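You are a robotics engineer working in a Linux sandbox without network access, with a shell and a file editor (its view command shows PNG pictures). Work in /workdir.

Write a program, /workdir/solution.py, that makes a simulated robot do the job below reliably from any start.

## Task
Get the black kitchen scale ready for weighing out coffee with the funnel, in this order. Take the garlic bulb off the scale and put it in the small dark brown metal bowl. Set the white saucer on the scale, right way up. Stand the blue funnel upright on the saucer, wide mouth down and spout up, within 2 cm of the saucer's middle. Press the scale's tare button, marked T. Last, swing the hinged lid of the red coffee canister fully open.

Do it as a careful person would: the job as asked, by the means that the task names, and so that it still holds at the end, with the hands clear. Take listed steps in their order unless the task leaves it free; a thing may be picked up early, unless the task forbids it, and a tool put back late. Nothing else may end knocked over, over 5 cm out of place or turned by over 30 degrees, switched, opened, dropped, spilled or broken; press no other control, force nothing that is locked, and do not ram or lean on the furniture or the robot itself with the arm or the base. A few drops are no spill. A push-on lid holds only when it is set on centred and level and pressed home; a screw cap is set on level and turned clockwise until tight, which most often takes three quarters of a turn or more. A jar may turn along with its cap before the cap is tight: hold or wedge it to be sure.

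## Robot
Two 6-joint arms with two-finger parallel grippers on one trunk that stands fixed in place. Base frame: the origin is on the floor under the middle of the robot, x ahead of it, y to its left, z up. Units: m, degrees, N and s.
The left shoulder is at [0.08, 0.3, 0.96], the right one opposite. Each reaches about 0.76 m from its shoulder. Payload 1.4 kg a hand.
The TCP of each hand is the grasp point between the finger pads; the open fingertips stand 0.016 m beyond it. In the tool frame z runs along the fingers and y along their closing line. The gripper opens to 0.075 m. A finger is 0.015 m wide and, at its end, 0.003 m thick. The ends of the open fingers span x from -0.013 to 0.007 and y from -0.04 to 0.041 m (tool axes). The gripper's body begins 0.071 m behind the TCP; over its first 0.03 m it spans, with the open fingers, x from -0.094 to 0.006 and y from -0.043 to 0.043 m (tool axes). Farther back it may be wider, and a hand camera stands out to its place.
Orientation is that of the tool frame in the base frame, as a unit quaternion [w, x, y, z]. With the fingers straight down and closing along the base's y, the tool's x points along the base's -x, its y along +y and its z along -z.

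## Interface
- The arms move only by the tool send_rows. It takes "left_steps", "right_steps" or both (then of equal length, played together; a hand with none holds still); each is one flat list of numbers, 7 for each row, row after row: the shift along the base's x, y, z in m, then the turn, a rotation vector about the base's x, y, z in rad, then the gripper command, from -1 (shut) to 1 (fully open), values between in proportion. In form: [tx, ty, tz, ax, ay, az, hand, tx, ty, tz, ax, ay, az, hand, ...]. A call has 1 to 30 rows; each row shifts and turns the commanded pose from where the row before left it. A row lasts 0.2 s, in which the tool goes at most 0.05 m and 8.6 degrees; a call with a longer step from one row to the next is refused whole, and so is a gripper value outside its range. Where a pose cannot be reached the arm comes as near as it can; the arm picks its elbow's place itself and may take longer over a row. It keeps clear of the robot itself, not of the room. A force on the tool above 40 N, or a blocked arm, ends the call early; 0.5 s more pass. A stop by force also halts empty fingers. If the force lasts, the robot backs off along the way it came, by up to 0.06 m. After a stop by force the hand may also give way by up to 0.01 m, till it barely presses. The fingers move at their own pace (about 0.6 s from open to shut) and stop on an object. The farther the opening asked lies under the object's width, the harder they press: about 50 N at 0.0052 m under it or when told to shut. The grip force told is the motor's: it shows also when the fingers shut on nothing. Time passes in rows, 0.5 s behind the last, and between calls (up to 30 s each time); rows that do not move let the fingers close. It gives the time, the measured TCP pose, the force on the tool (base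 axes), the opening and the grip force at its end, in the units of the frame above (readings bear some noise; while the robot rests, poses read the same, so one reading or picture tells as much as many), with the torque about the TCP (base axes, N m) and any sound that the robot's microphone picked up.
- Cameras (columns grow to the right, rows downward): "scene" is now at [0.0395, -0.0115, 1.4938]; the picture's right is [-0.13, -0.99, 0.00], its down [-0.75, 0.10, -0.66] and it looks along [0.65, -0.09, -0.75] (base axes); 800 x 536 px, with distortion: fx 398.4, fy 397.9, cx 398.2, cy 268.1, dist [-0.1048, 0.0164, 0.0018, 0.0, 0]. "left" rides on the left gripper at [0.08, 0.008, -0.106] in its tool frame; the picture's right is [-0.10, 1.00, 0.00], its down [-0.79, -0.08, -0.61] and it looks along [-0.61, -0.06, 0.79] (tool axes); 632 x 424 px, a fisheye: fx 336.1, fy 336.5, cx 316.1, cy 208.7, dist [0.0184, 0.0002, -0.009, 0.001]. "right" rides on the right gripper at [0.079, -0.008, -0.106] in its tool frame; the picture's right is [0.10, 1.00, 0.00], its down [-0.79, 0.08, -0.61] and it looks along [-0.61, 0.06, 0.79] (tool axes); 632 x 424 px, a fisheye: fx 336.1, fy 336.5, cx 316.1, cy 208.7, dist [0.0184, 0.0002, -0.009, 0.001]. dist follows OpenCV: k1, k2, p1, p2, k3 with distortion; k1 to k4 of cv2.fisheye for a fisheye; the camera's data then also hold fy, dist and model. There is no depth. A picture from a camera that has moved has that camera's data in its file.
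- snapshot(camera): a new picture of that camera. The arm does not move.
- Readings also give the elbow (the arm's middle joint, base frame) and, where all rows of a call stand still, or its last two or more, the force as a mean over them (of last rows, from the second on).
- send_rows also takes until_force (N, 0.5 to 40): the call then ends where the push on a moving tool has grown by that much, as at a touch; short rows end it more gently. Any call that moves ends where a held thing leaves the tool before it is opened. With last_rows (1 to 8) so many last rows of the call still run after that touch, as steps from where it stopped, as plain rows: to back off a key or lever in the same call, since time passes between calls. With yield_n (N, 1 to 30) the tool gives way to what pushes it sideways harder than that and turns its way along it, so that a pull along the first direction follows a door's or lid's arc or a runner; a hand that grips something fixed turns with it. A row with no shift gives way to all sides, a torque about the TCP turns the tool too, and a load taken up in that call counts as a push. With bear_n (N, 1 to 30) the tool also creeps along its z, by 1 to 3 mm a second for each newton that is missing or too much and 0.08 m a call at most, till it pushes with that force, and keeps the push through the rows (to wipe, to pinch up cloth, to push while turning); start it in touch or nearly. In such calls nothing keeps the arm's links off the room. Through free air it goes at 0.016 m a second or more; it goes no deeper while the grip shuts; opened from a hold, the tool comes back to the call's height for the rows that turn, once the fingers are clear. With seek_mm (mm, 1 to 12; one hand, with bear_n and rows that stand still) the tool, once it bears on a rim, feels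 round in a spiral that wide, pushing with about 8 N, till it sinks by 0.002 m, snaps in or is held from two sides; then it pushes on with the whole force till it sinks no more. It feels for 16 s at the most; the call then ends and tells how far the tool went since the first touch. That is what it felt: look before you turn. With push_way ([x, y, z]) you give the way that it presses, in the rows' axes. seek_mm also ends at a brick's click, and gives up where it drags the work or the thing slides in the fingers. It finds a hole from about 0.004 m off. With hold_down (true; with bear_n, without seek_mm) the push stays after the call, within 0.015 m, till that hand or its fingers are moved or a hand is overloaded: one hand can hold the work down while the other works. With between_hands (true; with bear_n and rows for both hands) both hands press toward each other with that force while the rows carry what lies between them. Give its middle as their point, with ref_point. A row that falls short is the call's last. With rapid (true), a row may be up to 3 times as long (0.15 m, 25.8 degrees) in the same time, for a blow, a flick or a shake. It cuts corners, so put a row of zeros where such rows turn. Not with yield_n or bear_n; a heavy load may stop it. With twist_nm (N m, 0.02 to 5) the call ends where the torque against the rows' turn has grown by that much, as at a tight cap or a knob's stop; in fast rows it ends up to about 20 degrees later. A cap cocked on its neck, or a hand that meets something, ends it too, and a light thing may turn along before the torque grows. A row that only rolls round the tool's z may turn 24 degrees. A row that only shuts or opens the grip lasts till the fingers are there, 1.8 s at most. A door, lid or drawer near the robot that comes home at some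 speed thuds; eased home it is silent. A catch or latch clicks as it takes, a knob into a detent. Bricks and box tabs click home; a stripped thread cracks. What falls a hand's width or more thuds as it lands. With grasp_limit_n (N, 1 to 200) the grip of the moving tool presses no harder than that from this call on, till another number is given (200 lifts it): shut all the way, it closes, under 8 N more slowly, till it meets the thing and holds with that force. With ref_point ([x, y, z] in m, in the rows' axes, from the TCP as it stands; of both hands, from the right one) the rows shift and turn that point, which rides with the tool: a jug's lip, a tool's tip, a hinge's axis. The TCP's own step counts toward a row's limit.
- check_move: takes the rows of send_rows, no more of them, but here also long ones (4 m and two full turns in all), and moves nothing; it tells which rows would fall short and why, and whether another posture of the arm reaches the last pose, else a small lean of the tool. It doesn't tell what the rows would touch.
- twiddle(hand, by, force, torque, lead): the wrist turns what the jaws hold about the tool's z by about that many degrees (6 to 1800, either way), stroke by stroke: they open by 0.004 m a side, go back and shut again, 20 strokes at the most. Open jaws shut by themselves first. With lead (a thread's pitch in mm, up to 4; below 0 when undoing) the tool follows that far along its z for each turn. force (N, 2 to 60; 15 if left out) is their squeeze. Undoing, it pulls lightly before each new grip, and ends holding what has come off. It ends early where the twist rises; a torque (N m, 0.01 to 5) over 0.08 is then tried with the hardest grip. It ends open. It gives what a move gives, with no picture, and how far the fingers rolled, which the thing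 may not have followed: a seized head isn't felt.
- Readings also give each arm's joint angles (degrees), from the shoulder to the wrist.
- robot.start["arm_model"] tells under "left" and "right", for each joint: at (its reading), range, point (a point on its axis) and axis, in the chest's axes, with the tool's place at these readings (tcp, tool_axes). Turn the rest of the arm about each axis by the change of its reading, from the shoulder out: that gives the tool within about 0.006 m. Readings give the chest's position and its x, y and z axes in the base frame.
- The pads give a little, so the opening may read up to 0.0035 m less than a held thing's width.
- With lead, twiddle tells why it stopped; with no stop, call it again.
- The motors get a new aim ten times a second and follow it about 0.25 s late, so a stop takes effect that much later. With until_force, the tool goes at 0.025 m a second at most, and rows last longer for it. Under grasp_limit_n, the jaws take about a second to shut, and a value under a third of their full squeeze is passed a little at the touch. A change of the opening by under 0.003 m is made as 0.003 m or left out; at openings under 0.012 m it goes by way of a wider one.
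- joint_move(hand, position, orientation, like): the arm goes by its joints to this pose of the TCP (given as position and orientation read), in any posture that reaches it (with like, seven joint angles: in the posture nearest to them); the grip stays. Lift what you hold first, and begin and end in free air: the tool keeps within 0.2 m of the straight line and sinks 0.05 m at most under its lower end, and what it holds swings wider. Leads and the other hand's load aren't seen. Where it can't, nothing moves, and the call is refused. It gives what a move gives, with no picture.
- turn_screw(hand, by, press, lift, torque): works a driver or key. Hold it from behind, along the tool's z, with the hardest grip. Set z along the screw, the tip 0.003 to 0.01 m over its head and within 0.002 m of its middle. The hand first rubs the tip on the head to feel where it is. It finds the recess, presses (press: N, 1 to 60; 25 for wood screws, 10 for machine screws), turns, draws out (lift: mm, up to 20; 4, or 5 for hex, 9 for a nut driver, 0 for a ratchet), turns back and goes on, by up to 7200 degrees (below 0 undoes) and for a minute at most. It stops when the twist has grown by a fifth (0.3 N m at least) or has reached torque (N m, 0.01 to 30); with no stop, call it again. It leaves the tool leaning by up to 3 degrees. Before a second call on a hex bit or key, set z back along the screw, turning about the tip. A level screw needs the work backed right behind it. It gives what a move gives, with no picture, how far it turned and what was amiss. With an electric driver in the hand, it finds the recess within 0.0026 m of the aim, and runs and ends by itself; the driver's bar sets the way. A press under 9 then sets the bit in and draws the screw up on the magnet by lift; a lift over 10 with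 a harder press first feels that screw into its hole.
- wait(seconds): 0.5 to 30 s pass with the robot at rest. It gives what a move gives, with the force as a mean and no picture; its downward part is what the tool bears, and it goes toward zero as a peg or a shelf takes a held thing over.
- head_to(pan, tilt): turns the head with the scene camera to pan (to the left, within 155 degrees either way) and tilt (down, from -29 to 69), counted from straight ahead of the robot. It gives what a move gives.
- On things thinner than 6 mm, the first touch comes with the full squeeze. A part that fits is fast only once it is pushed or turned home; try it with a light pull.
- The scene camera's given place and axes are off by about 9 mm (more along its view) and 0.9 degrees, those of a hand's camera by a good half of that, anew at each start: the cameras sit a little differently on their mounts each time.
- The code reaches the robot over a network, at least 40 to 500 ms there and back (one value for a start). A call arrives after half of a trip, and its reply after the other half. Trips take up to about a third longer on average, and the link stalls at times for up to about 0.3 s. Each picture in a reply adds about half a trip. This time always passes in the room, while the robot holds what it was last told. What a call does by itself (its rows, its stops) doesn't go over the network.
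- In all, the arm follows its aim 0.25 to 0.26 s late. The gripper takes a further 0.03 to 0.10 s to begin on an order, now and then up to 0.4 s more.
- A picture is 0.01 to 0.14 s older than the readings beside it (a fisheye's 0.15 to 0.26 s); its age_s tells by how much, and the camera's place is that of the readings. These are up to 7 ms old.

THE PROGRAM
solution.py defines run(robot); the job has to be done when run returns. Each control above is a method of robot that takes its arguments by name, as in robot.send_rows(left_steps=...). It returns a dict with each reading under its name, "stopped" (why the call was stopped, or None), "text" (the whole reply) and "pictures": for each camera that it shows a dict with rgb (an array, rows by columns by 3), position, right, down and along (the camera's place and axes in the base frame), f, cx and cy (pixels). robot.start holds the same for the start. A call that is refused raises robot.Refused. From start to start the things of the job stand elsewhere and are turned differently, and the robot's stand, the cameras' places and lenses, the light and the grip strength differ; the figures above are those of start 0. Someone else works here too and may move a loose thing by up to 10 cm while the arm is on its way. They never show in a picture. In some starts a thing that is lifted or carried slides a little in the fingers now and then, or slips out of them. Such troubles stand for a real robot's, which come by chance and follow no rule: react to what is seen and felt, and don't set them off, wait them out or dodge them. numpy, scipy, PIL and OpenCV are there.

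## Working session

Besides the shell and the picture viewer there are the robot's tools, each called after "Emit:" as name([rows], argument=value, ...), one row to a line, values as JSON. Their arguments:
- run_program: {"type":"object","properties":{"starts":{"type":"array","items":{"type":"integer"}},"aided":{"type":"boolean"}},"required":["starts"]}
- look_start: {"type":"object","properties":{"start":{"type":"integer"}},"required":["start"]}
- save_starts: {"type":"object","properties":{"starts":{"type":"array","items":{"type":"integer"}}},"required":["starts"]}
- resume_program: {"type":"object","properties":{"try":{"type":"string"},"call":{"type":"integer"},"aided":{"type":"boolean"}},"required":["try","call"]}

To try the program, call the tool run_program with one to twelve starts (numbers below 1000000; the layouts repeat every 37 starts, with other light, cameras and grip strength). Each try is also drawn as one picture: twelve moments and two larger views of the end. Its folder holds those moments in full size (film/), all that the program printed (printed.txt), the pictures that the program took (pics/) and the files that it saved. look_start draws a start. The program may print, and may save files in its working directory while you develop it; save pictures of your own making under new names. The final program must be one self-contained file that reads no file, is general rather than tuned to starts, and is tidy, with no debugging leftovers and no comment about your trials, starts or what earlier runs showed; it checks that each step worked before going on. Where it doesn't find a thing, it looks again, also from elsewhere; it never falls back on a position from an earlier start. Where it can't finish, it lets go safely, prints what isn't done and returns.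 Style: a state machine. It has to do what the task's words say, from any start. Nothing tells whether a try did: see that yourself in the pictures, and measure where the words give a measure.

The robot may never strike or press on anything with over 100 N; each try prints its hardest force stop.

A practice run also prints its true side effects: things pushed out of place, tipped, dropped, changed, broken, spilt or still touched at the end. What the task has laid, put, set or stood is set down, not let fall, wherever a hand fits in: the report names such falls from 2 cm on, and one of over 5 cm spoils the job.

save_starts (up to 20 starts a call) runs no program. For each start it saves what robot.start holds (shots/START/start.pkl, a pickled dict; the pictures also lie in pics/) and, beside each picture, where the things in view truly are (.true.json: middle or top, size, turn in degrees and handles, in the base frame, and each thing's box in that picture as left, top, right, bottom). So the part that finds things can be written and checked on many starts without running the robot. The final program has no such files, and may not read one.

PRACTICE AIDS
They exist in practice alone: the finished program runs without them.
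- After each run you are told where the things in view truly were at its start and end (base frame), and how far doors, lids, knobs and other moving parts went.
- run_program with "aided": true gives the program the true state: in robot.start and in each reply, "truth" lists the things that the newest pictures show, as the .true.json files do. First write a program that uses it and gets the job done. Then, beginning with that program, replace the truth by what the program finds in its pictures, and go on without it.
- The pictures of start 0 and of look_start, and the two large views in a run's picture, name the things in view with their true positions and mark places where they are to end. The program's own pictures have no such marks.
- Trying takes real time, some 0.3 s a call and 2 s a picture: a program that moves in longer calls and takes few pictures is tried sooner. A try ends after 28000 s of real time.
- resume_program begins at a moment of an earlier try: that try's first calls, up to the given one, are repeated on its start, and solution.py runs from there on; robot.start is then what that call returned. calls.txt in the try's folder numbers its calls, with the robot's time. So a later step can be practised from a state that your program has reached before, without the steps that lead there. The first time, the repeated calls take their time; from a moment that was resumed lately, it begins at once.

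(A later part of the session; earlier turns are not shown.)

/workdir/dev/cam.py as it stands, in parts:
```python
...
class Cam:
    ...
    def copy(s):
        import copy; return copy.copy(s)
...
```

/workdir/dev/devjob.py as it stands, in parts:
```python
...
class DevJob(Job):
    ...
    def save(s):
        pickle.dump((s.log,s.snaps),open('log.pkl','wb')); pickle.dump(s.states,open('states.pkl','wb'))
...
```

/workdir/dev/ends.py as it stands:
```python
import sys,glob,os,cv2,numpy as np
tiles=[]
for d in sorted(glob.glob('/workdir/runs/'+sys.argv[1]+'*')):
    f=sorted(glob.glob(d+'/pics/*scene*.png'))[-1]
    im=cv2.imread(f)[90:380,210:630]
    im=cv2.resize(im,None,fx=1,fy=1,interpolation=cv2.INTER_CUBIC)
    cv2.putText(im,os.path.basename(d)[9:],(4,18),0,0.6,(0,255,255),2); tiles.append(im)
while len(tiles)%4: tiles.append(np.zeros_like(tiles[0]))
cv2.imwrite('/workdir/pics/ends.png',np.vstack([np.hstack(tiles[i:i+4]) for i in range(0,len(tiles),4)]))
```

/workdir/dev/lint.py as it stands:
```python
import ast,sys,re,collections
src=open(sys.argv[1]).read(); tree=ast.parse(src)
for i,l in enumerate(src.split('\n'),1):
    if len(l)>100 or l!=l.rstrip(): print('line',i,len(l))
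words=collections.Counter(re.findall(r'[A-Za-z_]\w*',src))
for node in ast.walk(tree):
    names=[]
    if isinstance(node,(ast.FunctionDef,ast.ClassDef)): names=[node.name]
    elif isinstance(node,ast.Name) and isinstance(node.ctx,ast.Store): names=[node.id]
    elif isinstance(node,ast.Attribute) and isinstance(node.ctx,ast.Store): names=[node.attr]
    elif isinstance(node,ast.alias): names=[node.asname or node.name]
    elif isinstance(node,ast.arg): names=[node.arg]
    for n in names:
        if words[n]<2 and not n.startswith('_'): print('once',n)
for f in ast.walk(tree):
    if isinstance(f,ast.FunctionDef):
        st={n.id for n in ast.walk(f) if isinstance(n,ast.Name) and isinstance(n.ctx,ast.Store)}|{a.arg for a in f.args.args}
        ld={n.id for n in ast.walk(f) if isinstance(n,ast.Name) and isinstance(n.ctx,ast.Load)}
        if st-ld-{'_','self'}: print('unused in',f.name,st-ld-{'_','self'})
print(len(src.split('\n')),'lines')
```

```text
truly, parts that move: kitchen scale tare button slides from 0 (shut) to 2 (open) mm: -0 at the start, -0 to 2 on the way, -0 at the end; coffee canister lid turns from 0 (shut) to 105 (open) degrees: -0 at the start, -0 to 105 on the way, 105 at the end; front right gas knob turns from 0 (shut) to 180 (open) degrees: 0 at the start, 0 to 0 on the way, 0 at the end; back right gas knob turns from 0 (shut) to 180 (open) degrees: 0 at the start, 0 to 0 on the way, 0 at the end; utensil unit top drawer slides from 0 (shut) to 430 (open) mm: 0 at the start, 0 to 0 on the way, 0 at the end; back middle gas knob turns from 0 (shut) to 180 (open) degrees: 0 at the start, 0 to 0 on the way, 0 at the end; oven function knob turns from 0 (shut) to 120 (open) degrees: 0 at the start, 0 to 0 on the way, 0 at the end; utensil unit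 second drawer slides from 0 (shut) to 430 (open) mm: 0 at the start, 0 to 0 on the way, 0 at the end
The scale is ready and the canister is open.

start 2053: the program ran to its end; ended at 492 s after 343 calls; force stops 0; side effects: none; picture: runs/048_start2053/film.png
truly, at the start (base frame, m): garlic middle [0.58, 0.047, 0.936], turned 136.0 degrees; copper bowl middle [0.459, -0.261, 0.93], turned -97.0 degrees; saucer middle [0.512, 0.198, 0.911], turned 79.0 degrees; kitchen scale pan top [0.598, 0.0, 0.918], turned -90.0 degrees; funnel middle [0.65, -0.197, 0.962], turned -90.0 degrees; kitchen scale tare button middle [0.494, -0.055, 0.919], slid to -0.0 (shut 0.0, open 0.002); coffee canister lid middle [0.658, 0.2, 0.989], turned to -0.0 degrees (shut 0.0, open 105.0); silicone pot grip middle [0.35, -0.542, 1.051], turned -90.0 degrees; front right gas knob middle [0.56, 0.55, 0.919], turned to 0.0 degrees (shut 0.0, open 180.0); coffee canister middle [0.66, 0.2, 0.942], turned -90.0 degrees; silicone pot grip middle [0.35, -0.626, 1.051], turned -90.0 degrees; matches box middle [0.68, -0.34, 0.915], turned -90.0 degrees; utensil unit top drawer middle [0.644, -0.215, 0.719], slid to 0.0 (shut 0.0, open 0.43); back right gas knob middle [0.56, 0.613, 0.919], turned to 0.0 degrees (shut 0.0, open 180.0); kitchen scale middle [0.58, 0.0, 0.909], turned -90.0 degrees; oven function knob middle [0.391, -0.577, 1.18], turned to 0.0 degrees (shut 0.0, open 120.0)
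truly, at the end (base frame, m): garlic middle [0.453, -0.259, 0.924], turned 109.0 degrees; copper bowl middle [0.459, -0.261, 0.93], turned -97.0 degrees; saucer middle [0.596, -0.006, 0.929], turned 67.0 degrees; funnel middle [0.599, -0.014, 1.001], turned -73.0 degrees; kitchen scale tare button middle [0.494, -0.055, 0.919], slid to -0.0 (shut 0.0, open 0.002); coffee canister lid middle [0.715, 0.193, 1.03], turned to 105.0 degrees (shut 0.0, open 105.0); silicone pot grip middle [0.35, -0.542, 1.051], turned -90.0 degrees; oven function knob middle [0.391, -0.577, 1.18], turned to 0.0 degrees (shut 0.0, open 120.0); silicone pot grip middle [0.35, -0.626, 1.051], turned -90.0 degrees; front right gas knob middle [0.56, 0.55, 0.919], turned to 0.0 degrees (shut 0.0, open 180.0); strainer middle [0.6, -0.423, 1.291], turned -90.0 degrees
truly, parts that move: kitchen scale tare button slides from 0 (shut) to 2 (open) mm: -0 at the start, -0 to 2 on the way, -0 at the end; coffee canister lid turns from 0 (shut) to 105 (open) degrees: -0 at the start, -0 to 105 on the way, 105 at the end; front right gas knob turns from 0 (shut) to 180 (open) degrees: 0 at the start, 0 to 0 on the way, 0 at the end; utensil unit top drawer slides from 0 (shut) to 430 (open) mm: 0 at the start, 0 to 0 on the way, 0 at the end; back right gas knob turns from 0 (shut) to 180 (open) degrees: 0 at the start, 0 to 0 on the way, 0 at the end; oven function knob turns from 0 (shut) to 120 (open) degrees: 0 at the start, 0 to 0 on the way, 0 at the end; utensil unit second drawer slides from 0 (shut) to 430 (open) mm: 0 at the start, 0 to 0 on the way, 0 at the end; kettle whistle turns from 0 (shut) to 70 (open) degrees: -0 at the start, -0 to -0 on the way, -0 at the end
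Setback: the garlic is harder to reach than it seemed.
The scale is ready and the canister is open.

start 2054: the program ran to its end; ended at 604 s after 402 calls; force stops 0; side effects: none; picture: runs/048_start2054/film.png
truly, at the start (base frame, m): garlic middle [0.668, 0.102, 0.936], turned -90.0 degrees; copper bowl middle [0.518, -0.175, 0.93], turned 140.0 degrees; saucer middle [0.547, 0.33, 0.911], turned -84.0 degrees; kitchen scale pan top [0.648, 0.05, 0.918], turned -90.0 degrees; funnel middle [0.662, -0.175, 0.962], turned -90.0 degrees; kitchen scale tare button middle [0.544, -0.005, 0.919], slid to -0.0 (shut 0.0, open 0.002); coffee canister lid middle [0.708, 0.25, 0.989], turned to -0.0 degrees (shut 0.0, open 105.0); coffee canister middle [0.71, 0.25, 0.942], turned -90.0 degrees; silicone pot grip middle [0.4, -0.575, 1.051], turned -90.0 degrees; matches box middle [0.73, -0.29, 0.915], turned -90.0 degrees; kitchen scale middle [0.63, 0.05, 0.909], turned -90.0 degrees; utensil unit top drawer middle [0.694, -0.165, 0.719], slid to 0.0 (shut 0.0, open 0.43); front right gas knob middle [0.61, 0.6, 0.919], turned to 0.0 degrees (shut 0.0, open 180.0); oven function knob middle [0.441, -0.527, 1.18], turned to 0.0 degrees (shut 0.0, open 120.0); printed tea towel middle [0.4, -0.682, 0.968], its own corners [[0.39, -0.624, 0.824], [0.395, -0.733, 0.823], [0.403, -0.736, 0.862], [0.409, -0.625, 0.859]], 6% lying open; oven door middle [0.458, -0.697, 0.888], turned to -0.0 degrees (shut 0.0, open 88.0)
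truly, at the end (base frame, m): garlic middle [0.53, -0.129, 0.923], turned -103.0 degrees; copper bowl middle [0.532, -0.125, 0.93], turned 140.0 degrees; saucer middle [0.646, 0.048, 0.929], turned -108.0 degrees; funnel middle [0.651, 0.037, 1.0], turned -72.0 degrees; kitchen scale tare button middle [0.544, -0.005, 0.919], slid to -0.0 (shut 0.0, open 0.002); coffee canister lid middle [0.765, 0.249, 1.03], turned to 105.0 degrees (shut 0.0, open 105.0); silicone pot grip middle [0.4, -0.492, 1.051], turned -90.0 degrees; silicone pot grip middle [0.4, -0.575, 1.051], turned -90.0 degrees; oven function knob middle [0.441, -0.527, 1.18], turned to 0.0 degrees (shut 0.0, open 120.0); printed tea towel middle [0.4, -0.682, 0.968], its own corners [[0.39, -0.624, 0.824], [0.395, -0.733, 0.823], [0.403, -0.736, 0.862], [0.409, -0.625, 0.859]], 6% lying open
truly, parts that move: kitchen scale tare button slides from 0 (shut) to 2 (open) mm: -0 at the start, -0 to 2 on the way, -0 at the end; coffee canister lid turns from 0 (shut) to 105 (open) degrees: -0 at the start, -0 to 105 on the way, 105 at the end; utensil unit top drawer slides from 0 (shut) to 430 (open) mm: 0 at the start, 0 to 0 on the way, 0 at the end; front right gas knob turns from 0 (shut) to 180 (open) degrees: 0 at the start, 0 to 0 on the way, 0 at the end; oven function knob turns from 0 (shut) to 120 (open) degrees: 0 at the start, 0 to 0 on the way, 0 at the end; oven door turns from 0 (shut) to 88 (open) degrees: -0 at the start, -0 to -0 on the way, -0 at the end; utensil unit second drawer slides from 0 (shut) to 430 (open) mm: 0 at the start, 0 to 0 on the way, 0 at the end; back right gas knob turns from 0 (shut) to 180 (open) degrees: 0 at the start, 0 to 0 on the way, 0 at the end
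Setback: the garlic is not where it was.
The scale is ready and the canister is open.

start 2055: the program ran to its end; ended at 440 s after 326 calls; force stops 0; side effects: none; picture: runs/048_start2055/film.png
truly, at the start (base frame, m): garlic middle [0.482, -0.054, 0.936], turned 179.0 degrees; copper bowl middle [0.418, -0.235, 0.93], turned -94.0 degrees; saucer middle [0.429, 0.161, 0.911], turned 57.0 degrees; kitchen scale pan top [0.548, -0.05, 0.918], turned -90.0 degrees; funnel middle [0.596, -0.246, 0.962], turned -90.0 degrees; kitchen scale tare button middle [0.444, -0.105, 0.919], slid to -0.0 (shut 0.0, open 0.002); coffee canister lid middle [0.608, 0.15, 0.989], turned to -0.0 degrees (shut 0.0, open 105.0); front right gas knob middle [0.51, 0.5, 0.919], turned to 0.0 degrees (shut 0.0, open 180.0); back right gas knob middle [0.51, 0.563, 0.919], turned to 0.0 degrees (shut 0.0, open 180.0); matches box middle [0.63, -0.39, 0.915], turned -90.0 degrees; coffee canister middle [0.61, 0.15, 0.942], turned -90.0 degrees; utensil unit top drawer middle [0.594, -0.265, 0.719], slid to 0.0 (shut 0.0, open 0.43); back middle gas knob middle [0.51, 0.625, 0.919], turned to 0.0 degrees (shut 0.0, open 180.0); kitchen scale middle [0.53, -0.05, 0.909], turned -90.0 degrees; oven door middle [0.358, -0.797, 0.888], turned to -0.0 degrees (shut 0.0, open 88.0); back left gas knob middle [0.51, 0.688, 0.919], turned to 0.0 degrees (shut 0.0, open 180.0)
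truly, at the end (base frame, m): garlic middle [0.416, -0.237, 0.924], turned 159.0 degrees; copper bowl middle [0.42, -0.234, 0.93], turned -95.0 degrees; saucer middle [0.548, -0.053, 0.929], turned 42.0 degrees; funnel middle [0.552, -0.064, 1.0], turned -71.0 degrees; kitchen scale tare button middle [0.444, -0.105, 0.919], slid to -0.0 (shut 0.0, open 0.002); coffee canister lid middle [0.665, 0.141, 1.03], turned to 105.0 degrees (shut 0.0, open 105.0); silicone pot grip middle [0.3, -0.592, 1.051], turned -90.0 degrees; oven function knob middle [0.341, -0.628, 1.18], turned to 0.0 degrees (shut 0.0, open 120.0); front right gas knob middle [0.51, 0.5, 0.919], turned to 0.0 degrees (shut 0.0, open 180.0); silicone pot grip middle [0.3, -0.676, 1.051], turned -90.0 degrees; back right gas knob middle [0.51, 0.563, 0.919], turned to 0.0 degrees (shut 0.0, open 180.0); coffee canister middle [0.61, 0.145, 0.942], turned -94.0 degrees; strainer middle [0.55, -0.473, 1.291], turned -90.0 degrees; kitchen scale middle [0.53, -0.05, 0.909], turned -90.0 degrees; matches box middle [0.63, -0.39, 0.915], turned -90.0 degrees; back middle gas knob middle [0.51, 0.625, 0.919], turned to 0.0 degrees (shut 0.0, open 180.0)
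truly, parts that move: kitchen scale tare button slides from 0 (shut) to 2 (open) mm: -0 at the start, -0 to 2 on the way, -0 at the end; coffee canister lid turns from 0 (shut) to 105 (open) degrees: -0 at the start, -0 to 105 on the way, 105 at the end; front right gas knob turns from 0 (shut) to 180 (open) degrees: 0 at the start, 0 to 0 on the way, 0 at the end; back right gas knob turns from 0 (shut) to 180 (open) degrees: 0 at the start, 0 to 0 on the way, 0 at the end; utensil unit top drawer slides from 0 (shut) to 430 (open) mm: 0 at the start, 0 to 0 on the way, 0 at the end; back middle gas knob turns from 0 (shut) to 180 (open) degrees: 0 at the start, 0 to 0 on the way, 0 at the end; oven door turns from 0 (shut) to 88 (open) degrees: -0 at the start, -0 to -0 on the way, -0 at the end; back left gas knob turns from 0 (shut) to 180 (open) degrees: 0 at the start, 0 to 0 on the way, 0 at the end
The scale is ready and the canister is open.

start 2056: the program ran to its end; ended at 588 s after 400 calls; force stops 0; side effects: none; picture: runs/048_start2056/film.png
truly, at the start (base frame, m): garlic middle [0.657, -0.012, 0.936], turned -10.0 degrees; copper bowl middle [0.458, -0.317, 0.93], turned -55.0 degrees; saucer middle [0.513, 0.182, 0.911], turned 65.0 degrees; kitchen scale pan top [0.598, -0.05, 0.918], turned -90.0 degrees; funnel middle [0.66, -0.226, 0.962], turned -90.0 degrees; kitchen scale tare button middle [0.494, -0.105, 0.919], slid to -0.0 (shut 0.0, open 0.002); coffee canister lid middle [0.658, 0.15, 0.989], turned to -0.0 degrees (shut 0.0, open 105.0); front right gas knob middle [0.56, 0.5, 0.919], turned to 0.0 degrees (shut 0.0, open 180.0); silicone pot grip middle [0.35, -0.592, 1.051], turned -90.0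 degrees; back right gas knob middle [0.56, 0.563, 0.919], turned to 0.0 degrees (shut 0.0, open 180.0); kitchen scale middle [0.58, -0.05, 0.909], turned -90.0 degrees; utensil unit top drawer middle [0.644, -0.265, 0.719], slid to 0.0 (shut 0.0, open 0.43); matches box middle [0.68, -0.39, 0.915], turned -90.0 degrees; coffee canister middle [0.66, 0.15, 0.942], turned -90.0 degrees; back middle gas knob middle [0.56, 0.625, 0.919], turned to 0.0 degrees (shut 0.0, open 180.0); silicone pot grip middle [0.35, -0.676, 1.051], turned -90.0 degrees
truly, at the end (base frame, m): garlic middle [0.46, -0.321, 0.923], turned -52.0 degrees; copper bowl middle [0.458, -0.317, 0.93], turned -55.0 degrees; saucer middle [0.598, -0.053, 0.929], turned 49.0 degrees; funnel middle [0.6, -0.062, 1.001], turned -76.0 degrees; kitchen scale tare button middle [0.494, -0.105, 0.919], slid to -0.0 (shut 0.0, open 0.002); coffee canister lid middle [0.711, 0.145, 1.03], turned to 105.0 degrees (shut 0.0, open 105.0); silicone pot grip middle [0.35, -0.592, 1.051], turned -90.0 degrees; oven function knob middle [0.391, -0.628, 1.18], turned to 0.0 degrees (shut 0.0, open 120.0); silicone pot grip middle [0.35, -0.676, 1.051], turned -90.0 degrees; front right gas knob middle [0.56, 0.5, 0.919], turned to 0.0 degrees (shut 0.0, open 180.0); back right gas knob middle [0.56, 0.563, 0.919], turned to 0.0 degrees (shut 0.0, open 180.0); coffee canister middle [0.656, 0.148, 0.942], turned -93.0 degrees; strainer middle [0.6, -0.473, 1.291], turned -90.0 degrees
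truly, parts that move: kitchen scale tare button slides from 0 (shut) to 2 (open) mm: -0 at the start, -0 to 2 on the way, -0 at the end; coffee canister lid turns from 0 (shut) to 105 (open) degrees: -0 at the start, -0 to 105 on the way, 105 at the end; front right gas knob turns from 0 (shut) to 180 (open) degrees: 0 at the start, 0 to 0 on the way, 0 at the end; back right gas knob turns from 0 (shut) to 180 (open) degrees: 0 at the start, 0 to 0 on the way, 0 at the end; utensil unit top drawer slides from 0 (shut) to 430 (open) mm: 0 at the start, 0 to 0 on the way, 0 at the end; back middle gas knob turns from 0 (shut) to 180 (open) degrees: 0 at the start, 0 to 0 on the way, 0 at the end; oven function knob turns from 0 (shut) to 120 (open) degrees: 0 at the start, 0 to 0 on the way, 0 at the end; kettle whistle turns from 0 (shut) to 70 (open) degrees: -0 at the start, -0 to -0 on the way, -0 at the end
Setback: the garlic is harder to reach than it seemed.
Setback: the garlic is not where it was.
The scale is ready and the canister is open.

start 2057: the program ran to its end; ended at 570 s after 332 calls; force stops 0; side effects: none; picture: runs/048_start2057/film.png
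truly, at the start (base frame, m): garlic middle [0.547, 0.085, 0.936], turned 26.0 degrees; copper bowl middle [0.453, -0.234, 0.93], turned -51.0 degrees; saucer middle [0.514, 0.377, 0.911], turned 17.0 degrees; kitchen scale pan top [0.598, 0.1, 0.918], turned -90.0 degrees; funnel middle [0.672, -0.11, 0.962], turned -90.0 degrees; kitchen scale tare button middle [0.494, 0.045, 0.919], slid to -0.0 (shut 0.0, open 0.002); coffee canister lid middle [0.658, 0.3, 0.989], turned to -0.0 degrees (shut 0.0, open 105.0); silicone pot grip middle [0.35, -0.442, 1.051], turned -90.0 degrees; silicone pot grip middle [0.35, -0.525, 1.051], turned -90.0 degrees; kitchen scale middle [0.58, 0.1, 0.909], turned -90.0 degrees; coffee canister middle [0.66, 0.3, 0.942], turned -90.0 degrees; matches box middle [0.68, -0.24, 0.915], turned -90.0 degrees; oven function knob middle [0.391, -0.477, 1.18], turned to 0.0 degrees (shut 0.0, open 120.0); printed tea towel middle [0.35, -0.632, 0.968], its own corners [[0.34, -0.574, 0.824], [0.345, -0.683, 0.823], [0.353, -0.686, 0.862], [0.359, -0.575, 0.859]], 6% lying open; utensil unit top drawer middle [0.644, -0.115, 0.719], slid to 0.0 (shut 0.0, open 0.43); oven door middle [0.408, -0.647, 0.888], turned to -0.0 degrees (shut 0.0, open 88.0)
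truly, at the end (base frame, m): garlic middle [0.454, -0.231, 0.924], turned -10.0 degrees; copper bowl middle [0.453, -0.234, 0.93], turned -51.0 degrees; saucer middle [0.598, 0.095, 0.929], turned -11.0 degrees; kitchen scale pan top [0.598, 0.1, 0.918], turned -90.0 degrees; funnel middle [0.603, 0.084, 1.0], turned -70.0 degrees; kitchen scale tare button middle [0.494, 0.045, 0.919], slid to -0.0 (shut 0.0, open 0.002); coffee canister lid middle [0.702, 0.29, 1.03], turned to 105.0 degrees (shut 0.0, open 105.0); silicone pot grip middle [0.35, -0.442, 1.051], turned -90.0 degrees; silicone pot grip middle [0.35, -0.525, 1.051], turned -90.0 degrees; oven function knob middle [0.391, -0.477, 1.18], turned to 0.0 degrees (shut 0.0, open 120.0); printed tea towel middle [0.35, -0.632, 0.968], its own corners [[0.34, -0.574, 0.824], [0.345, -0.683, 0.823], [0.353, -0.686, 0.862], [0.359, -0.575, 0.859]], 6% lying open; oven door middle [0.408, -0.647, 0.888], turned to -0.0 degrees (shut 0.0, open 88.0); kitchen scale middle [0.58, 0.1, 0.909], turned -90.0 degrees; strainer middle [0.6, -0.323, 1.291], turned -90.0 degrees; coffee canister middle [0.648, 0.291, 0.942], turned -91.0 degrees
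truly, parts that move: kitchen scale tare button slides from 0 (shut) to 2 (open) mm: -0 at the start, -0 to 2 on the way, -0 at the end; coffee canister lid turns from 0 (shut) to 105 (open) degrees: -0 at the start, -0 to 105 on the way, 105 at the end; oven function knob turns from 0 (shut) to 120 (open) degrees: 0 at the start, 0 to 0 on the way, 0 at the end; utensil unit top drawer slides from 0 (shut) to 430 (open) mm: 0 at the start, 0 to 0 on the way, 0 at the end; oven door turns from 0 (shut) to 88 (open) degrees: -0 at the start, -0 to -0 on the way, -0 at the end; front right gas knob turns from 0 (shut) to 180 (open) degrees: 0 at the start, 0 to 0 on the way, 0 at the end; back right gas knob turns from 0 (shut) to 180 (open) degrees: 0 at the start, 0 to 0 on the way, 0 at the end; kettle whistle turns from 0 (shut) to 70 (open) degrees: -0 at the start, -0 to -0 on the way, -0 at the end
The scale is ready and the canister is open.
```

```bash
cd /workdir; md5sum solution.py dev/sol_v5.py; python3 dev/ends.py 048; python3 - <<'E'
import cv2,glob,os,numpy as np
fs=sorted(glob.glob('runs/048_start2054/pics/*scene*.png'))[1:9]
t=[]
for f in fs:
    im=cv2.imread(f)[110:330,210:630].copy(); cv2.putText(im,'2054 '+os.path.basename(f)[:3],(4,18),0,0.6,(0,255,255),2); t.append(im)
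e=cv2.imread('pics/ends.png')
cv2.imwrite('pics/ends.png',np.vstack([e]+[np.hstack(t[i:i+4]) for i in (0,4)]))
E
```

```text
5769b3e9f99ff8360d9152350f7bc02c  solution.py
5769b3e9f99ff8360d9152350f7bc02c  dev/sol_v5.py
```

View /workdir/pics/ends.png

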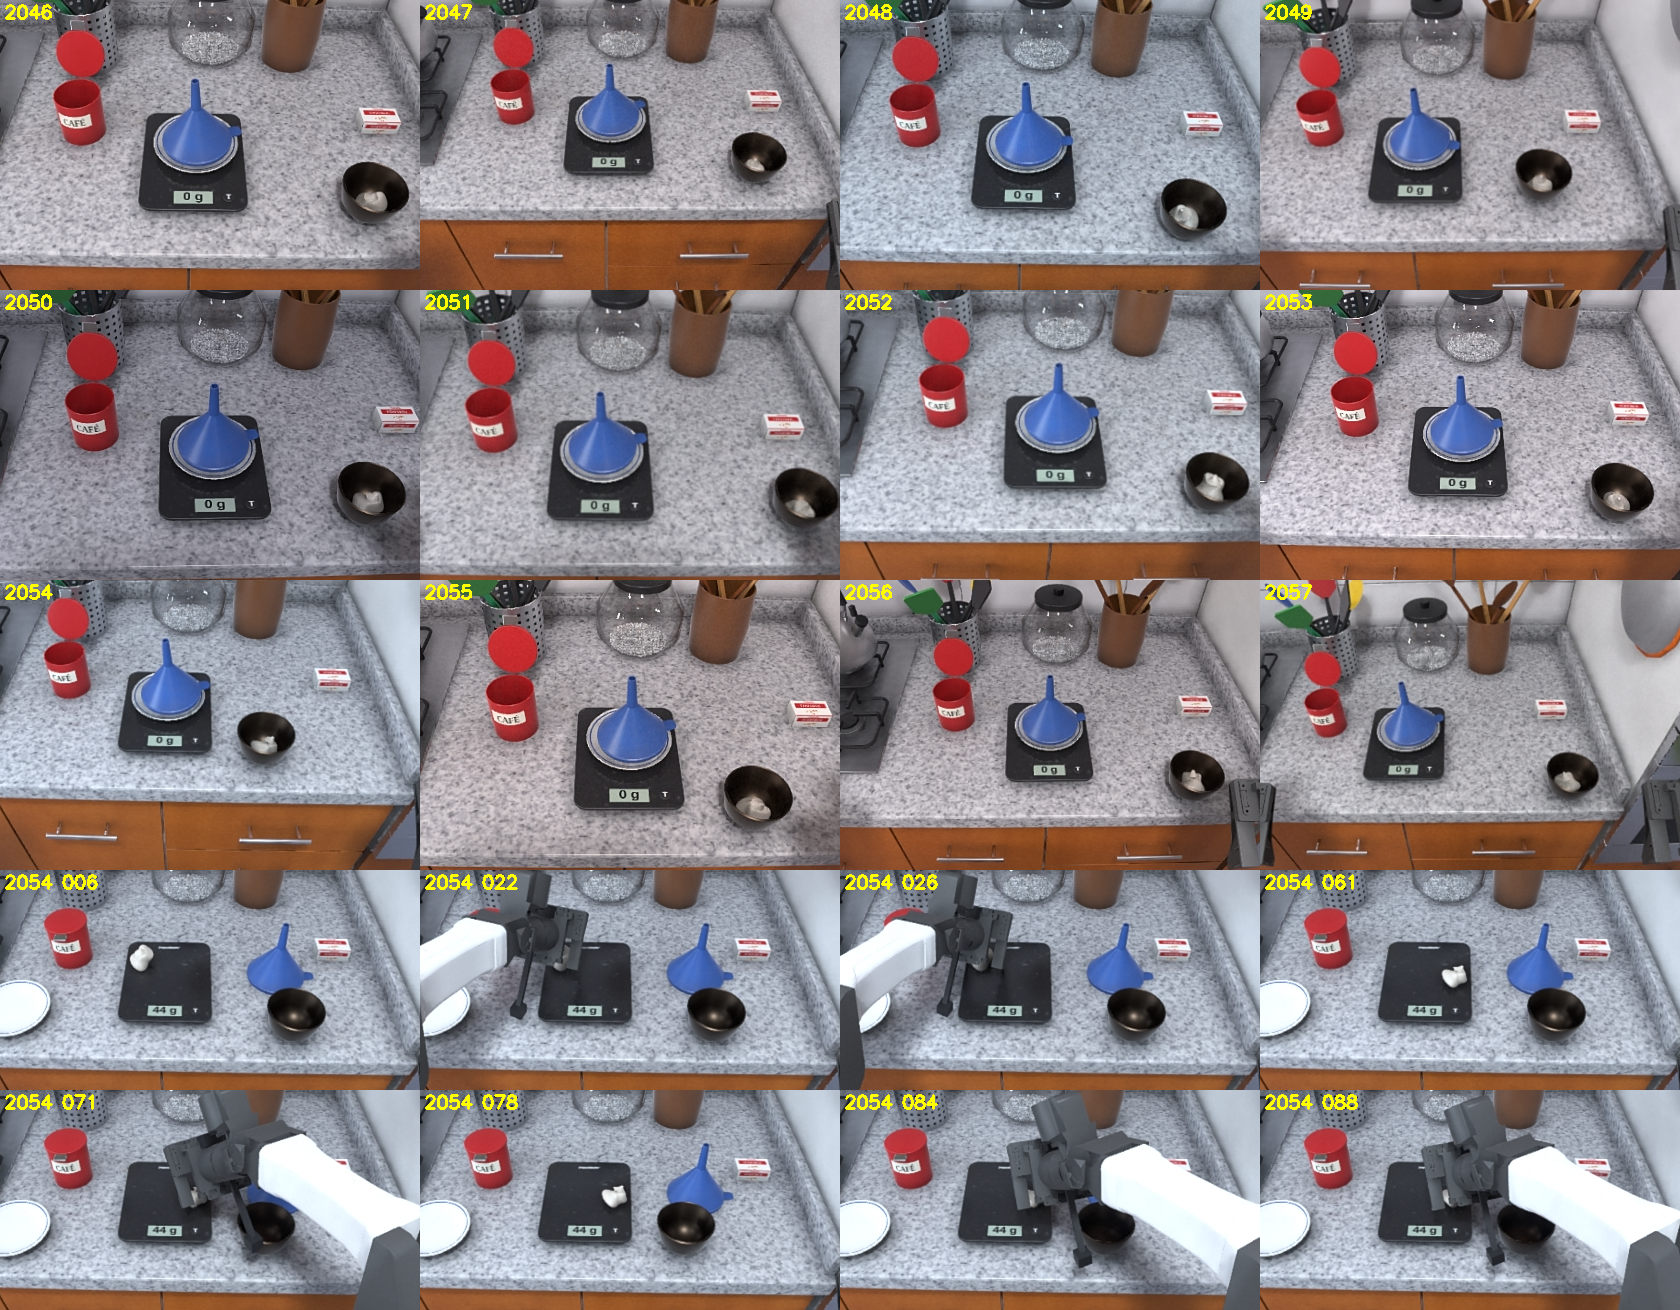

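```bash
cd /workdir && md5sum solution.py dev/sol_v5.py dev/core.py && wc -l solution.py && python3 dev/lint.py solution.py; python3 -m py_compile solution.py && echo compiled; grep -nE "open\(|pickle|truth|imwrite|\.save\(|np\.load|json" solution.py; echo ---; grep -nE "^\s*(import|from) " solution.py; echo ---; ls; ls -d */ | head -50
```

```text
5769b3e9f99ff8360d9152350f7bc02c  solution.py
5769b3e9f99ff8360d9152350f7bc02c  dev/sol_v5.py
5769b3e9f99ff8360d9152350f7bc02c  dev/core.py
1739 solution.py
unused in outline {'_step'}
1740 lines
compiled
1388:    def lid_open(self):
---
8:import collections
9:import contextlib
10:import functools
11:import itertools
13:import cv2
14:import numpy as np
15:from scipy.ndimage import map_coordinates
16:from scipy.spatial import ConvexHull
17:from scipy.spatial.transform import Rotation
---
__pycache__
dev
pics
runs
shots
solution.py
src
src_old
src_v4
start0
summ.py
__pycache__/
dev/
pics/
runs/
shots/
src/
src_old/
src_v4/
start0/
```

```bash
cd /workdir && cat dev/sum.sh; find . -maxdepth 3 -type d \( -name "*047*" -o -name "*048*" \) | head -40
```

```text
# sum.sh RUNPREFIX : setbacks and steps
for d in /workdir/runs/$1*; do echo "--- $(basename $d)"; grep -E "^==|Setback|STOPPED|Traceback|Error|Not done|ready|^END|heard" $d/debug.txt | sed 's/gib.*//; s/the //g; s/; commanded pose.*//' | tr '\n' '|' | cut -c1-${2:-900}; echo; done
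./runs/047_start2040
./runs/048_start2049
./runs/048_start2047
./runs/036_start1048
./runs/048_start2046
./runs/047_start2042
./runs/047_start2061
./runs/047_start2044
./runs/047_start2036
./runs/048_start2053
./runs/048_start2054
./runs/039_start1048
./runs/048_start2057
./runs/047_start2039
./runs/048_start2056
./runs/047_start2045
./runs/047_start2041
./runs/048_start2048
./runs/048_start2051
./runs/048_start2050
./runs/047_start2037
./runs/048_start2052
./runs/048_start2055
./runs/047_start2043
./runs/047_start2063
./runs/047_start2038
```

```bash
cd /workdir && md5sum solution.py dev/sol_v5.py && ls runs/048_start2054 && echo --- && cat runs/048_start2054/printed.txt | head -60 && echo --- && for d in runs/047_* runs/048_*; do echo "$(basename $d): $(tr '\n' '|' < $d/printed.txt | cut -c1-420)"; done
```

```text
5769b3e9f99ff8360d9152350f7bc02c  solution.py
5769b3e9f99ff8360d9152350f7bc02c  dev/sol_v5.py
calls.txt
film
film.png
pics
printed.txt
solution.py
---
Setback: the garlic is not where it was.
The scale is ready and the canister is open.
---
047_start2036: The scale is ready and the canister is open.|
047_start2037: Setback: the funnel is not where it was.|The scale is ready and the canister is open.|
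047_start2038: The scale is ready and the canister is open.|
047_start2039: The scale is ready and the canister is open.|
047_start2040: The scale is ready and the canister is open.|
047_start2041: Setback: the saucer is not where it was.|The scale is ready and the canister is open.|
047_start2042: The scale is ready and the canister is open.|
047_start2043: The scale is ready and the canister is open.|
047_start2044: Setback: the garlic is harder to reach than it seemed.|Setback: the right arm was stopped: stopped in row 5 (right hand): the held thing left the tool; the commanded pose is now the measured one.|The scale is ready and the canister is open.|
047_start2045: Setback: the saucer is not where it was.|The scale is ready and the canister is open.|
047_start2061: The scale is ready and the canister is open.|
047_start2063: Setback: the garlic is not where it was.|Setback: the right arm was stopped: stopped in row 3 (right hand): the held thing left the tool; the commanded pose is now the measured one.|The scale is ready and the canister is open.|
048_start2046: The scale is ready and the canister is open.|
048_start2047: Setback: the saucer is not where it was.|The scale is ready and the canister is open.|
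048_start2048: Setback: the saucer is not where it was.|The scale is ready and the canister is open.|
048_start2049: The scale is ready and the canister is open.|
048_start2050: Setback: the saucer is not where it was.|The scale is ready and the canister is open.|
048_start2051: The scale is ready and the canister is open.|
048_start2052: The scale is ready and the canister is open.|
048_start2053: Setback: the garlic is harder to reach than it seemed.|The scale is ready and the canister is open.|
048_start2054: Setback: the garlic is not where it was.|The scale is ready and the canister is open.|
048_start2055: The scale is ready and the canister is open.|
048_start2056: Setback: the garlic is harder to reach than it seemed.|Setback: the garlic is not where it was.|The scale is ready and the canister is open.|
048_start2057: The scale is ready and the canister is open.|
```

```bash
cd /workdir && cat runs/048_start2054/calls.txt | cut -c1-200 | head -90; ls runs | sed 's/_start.*//' | sort | uniq -c | tail -22
```

```text
1 2.9 s send_rows
2 5.9 s send_rows
3 7.2 s head_to
4 8.4 s wait
5 8.7 s snapshot
6 19.6 s snapshot
7 24.7 s send_rows
8 25.9 s wait
9 26.1 s snapshot
10 28.7 s send_rows
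11 30.0 s wait
12 30.3 s snapshot
13 32.3 s send_rows
14 33.5 s send_rows
15 34.7 s wait
16 35.0 s snapshot
17 35.8 s snapshot
18 37.7 s send_rows
19 39.0 s wait
20 39.3 s snapshot
21 39.9 s snapshot
22 41.4 s send_rows
23 42.6 s send_rows
24 43.8 s send_rows
25 45.0 s send_rows
26 48.0 s send_rows
27 49.2 s wait
28 49.5 s snapshot
29 51.7 s send_rows
30 52.9 s wait
31 53.2 s snapshot
32 55.8 s send_rows
33 57.1 s wait
34 57.4 s snapshot
35 58.2 s snapshot
36 59.8 s send_rows
37 61.0 s send_rows
38 62.2 s wait
39 62.5 s snapshot
40 64.3 s send_rows
41 65.5 s send_rows
42 66.9 s send_rows
43 69.2 s send_rows
44 70.5 s wait
45 70.9 s snapshot
46 76.0 s send_rows
47 77.4 s send_rows
48 78.6 s head_to
49 79.9 s wait
50 80.2 s snapshot
51 81.2 s snapshot
52 86.0 s send_rows
53 87.3 s wait
54 87.5 s snapshot
55 90.2 s send_rows
56 91.5 s wait
57 91.8 s snapshot
58 93.0 s snapshot
59 95.1 s wait
60 96.7 s send_rows
61 101.0 s send_rows
62 102.2 s head_to
63 103.5 s wait
64 103.7 s snapshot
65 105.6 s snapshot
66 110.5 s send_rows
67 111.7 s wait
68 112.0 s snapshot
69 113.1 s snapshot
70 115.2 s send_rows
71 116.4 s wait
72 116.7 s snapshot
73 117.8 s snapshot
74 119.8 s send_rows
75 120.9 s send_rows
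76 122.2 s wait
77 122.4 s snapshot
78 123.2 s snapshot
79 125.2 s send_rows
80 126.5 s wait
81 126.8 s snapshot
82 127.4 s snapshot
83 131.0 s send_rows
84 132.3 s wait
85 132.5 s snapshot
86 134.6 s send_rows
87 135.9 s wait
88 136.1 s snapshot
89 139.4 s send_rows
90 140.7 s wait
     10 027
      8 028
      1 029
      1 030
      8 031
      8 032
     10 033
     12 034
      1 035
      6 036
     12 037
      1 038
      8 039
     12 040
     12 041
      1 042
     12 043
      2 044
      3 045
      3 046
     12 047
     12 048
```

```bash
cd /workdir && ls runs/048_start2054/pics | grep png | tr '\n' ' '; echo; for d in runs/047_* runs/048_*; do cmp -s $d/solution.py solution.py || echo "differs: $d"; done; echo "all compared"
```

```text
000_left.png 000_right.png 000_scene.png 006_scene.png 007_left.png 012_left.png 016_left.png 020_left.png 022_scene.png 025_left.png 026_scene.png 034_left.png 038_left.png 042_left.png 043_left.png 048_left.png 055_left.png 061_scene.png 062_right.png 066_right.png 070_right.png 071_scene.png 078_scene.png 079_right.png 083_right.png 084_scene.png 087_right.png 088_scene.png 092_right.png 093_scene.png 096_right.png 097_scene.png 100_right.png 104_right.png 107_right.png 108_right.png 115_right.png 122_right.png 128_scene.png 129_left.png 132_left.png 137_left.png 140_left.png 143_left.png 147_left.png 150_left.png 154_left.png 155_left.png 159_left.png 166_left.png 172_scene.png 173_right.png 177_right.png 180_right.png 183_right.png 190_right.png 197_right.png 201_right.png 204_right.png 205_scene.png 206_right.png 210_right.png 220_right.png 225_scene.png 226_right.png 229_right.png 234_right.png 252_scene.png 253_left.png 256_left.png 260_left.png 267_left.png 273_left.png 276_left.png 283_left.png 287_left.png 290_left.png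 294_scene.png 295_right.png 298_right.png 301_right.png 305_right.png 313_right.png 314_left.png 317_left.png 320_left.png 324_left.png 331_left.png 354_left.png 358_right.png 361_right.png 368_scene.png 369_left.png 372_left.png 375_left.png 383_left.png 389_left.png 392_left.png 395_left.png 403_left.png 406_left.png 411_scene.png 412_left.png 415_left.png 418_left.png 436_left.png 441_scene.png 
all compared
```

View /workdir/runs/048_start2054/film.png

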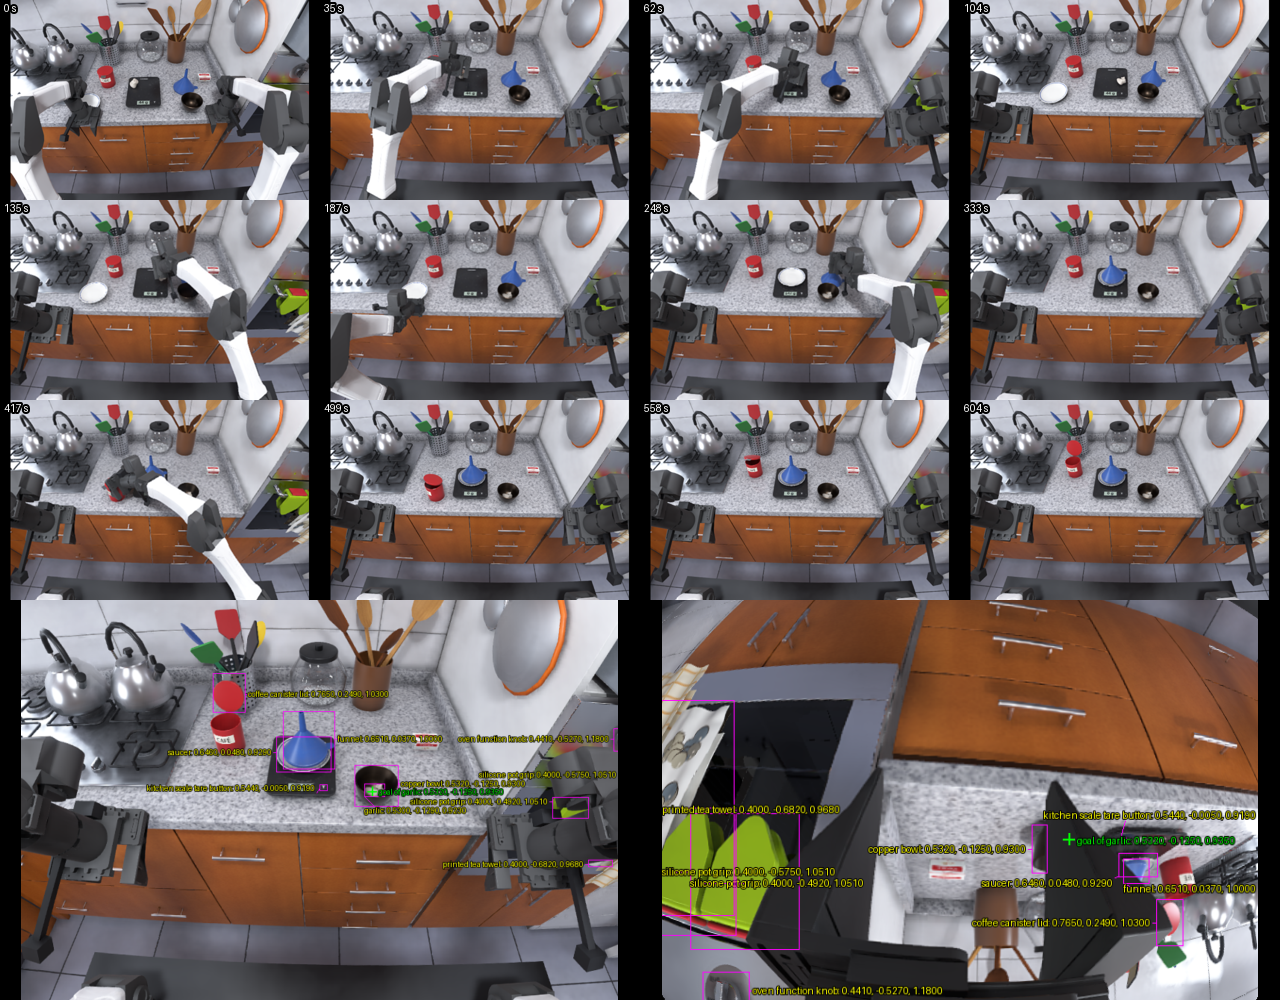

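```bash
cd /workdir && python3 - <<'E'
from PIL import Image, ImageDraw
import json
d='runs/048_start2054/pics/'
names=['026_scene','061_scene','071_scene','062_right','066_right','070_right']
W,H=632,424
im=Image.new('RGB',(3*W,2*H))
for i,n in enumerate(names):
    a=Image.open(d+n+'.png').convert('RGB')
    if 'scene' in n: a=a.crop((220,100,620,368))
    a=a.resize((W,H)); ImageDraw.Draw(a).text((4,4),n,fill=(255,255,0))
    im.paste(a,((i%3)*W,(i//3)*H))
    try:
        j=json.load(open(d+n+'.json')); print(n,{k:j[k] for k in j if k in('position','along')})
    except Exception as e: print(n,e)
im.save('pics/bowl2054_b.png')
E
```

```text
026_scene {'position': [0.0392, -0.0, 1.4923], 'along': [0.6424, 0.0, -0.7664]}
061_scene {'position': [0.0392, -0.0, 1.4923], 'along': [0.6424, 0.0, -0.7664]}
071_scene {'position': [0.0392, -0.0, 1.4923], 'along': [0.6424, 0.0, -0.7664]}
062_right {'position': [0.1173, -0.3089, 1.1184], 'along': [0.8625, 0.0601, -0.5026]}
066_right {'position': [0.4612, -0.1077, 1.0029], 'along': [0.8706, 0.4804, -0.1066]}
070_right {'position': [0.4704, -0.0804, 0.9867], 'along': [0.8614, 0.498, -0.1003]}
```

View /workdir/pics/bowl2054_b.png

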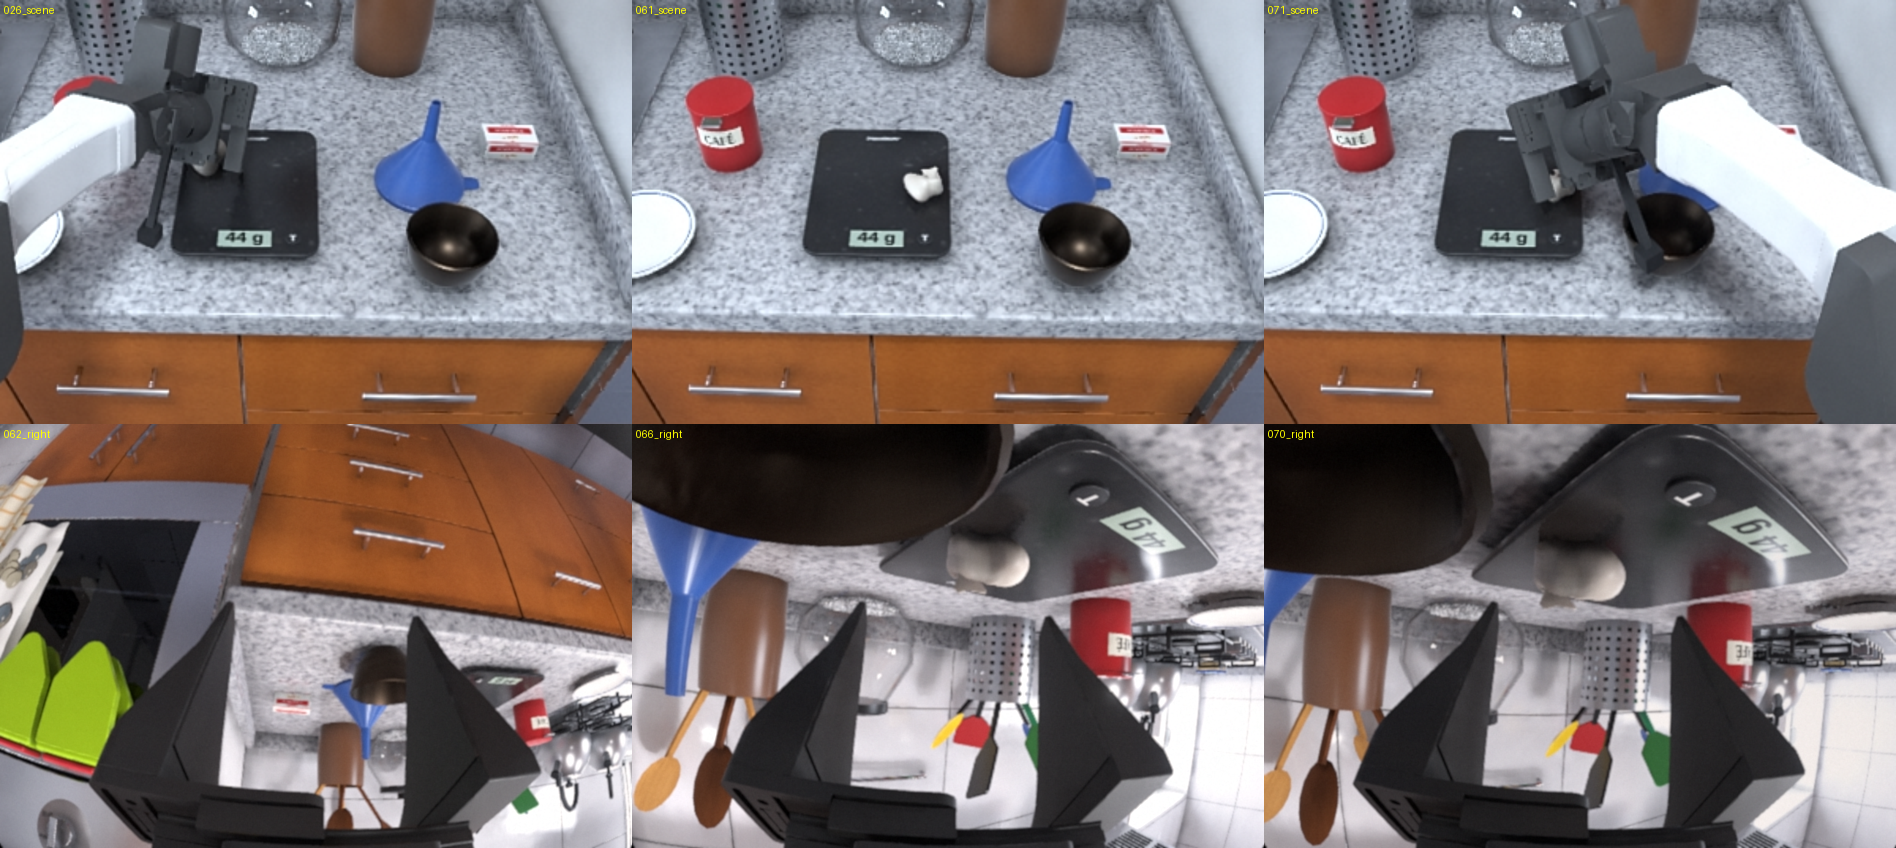

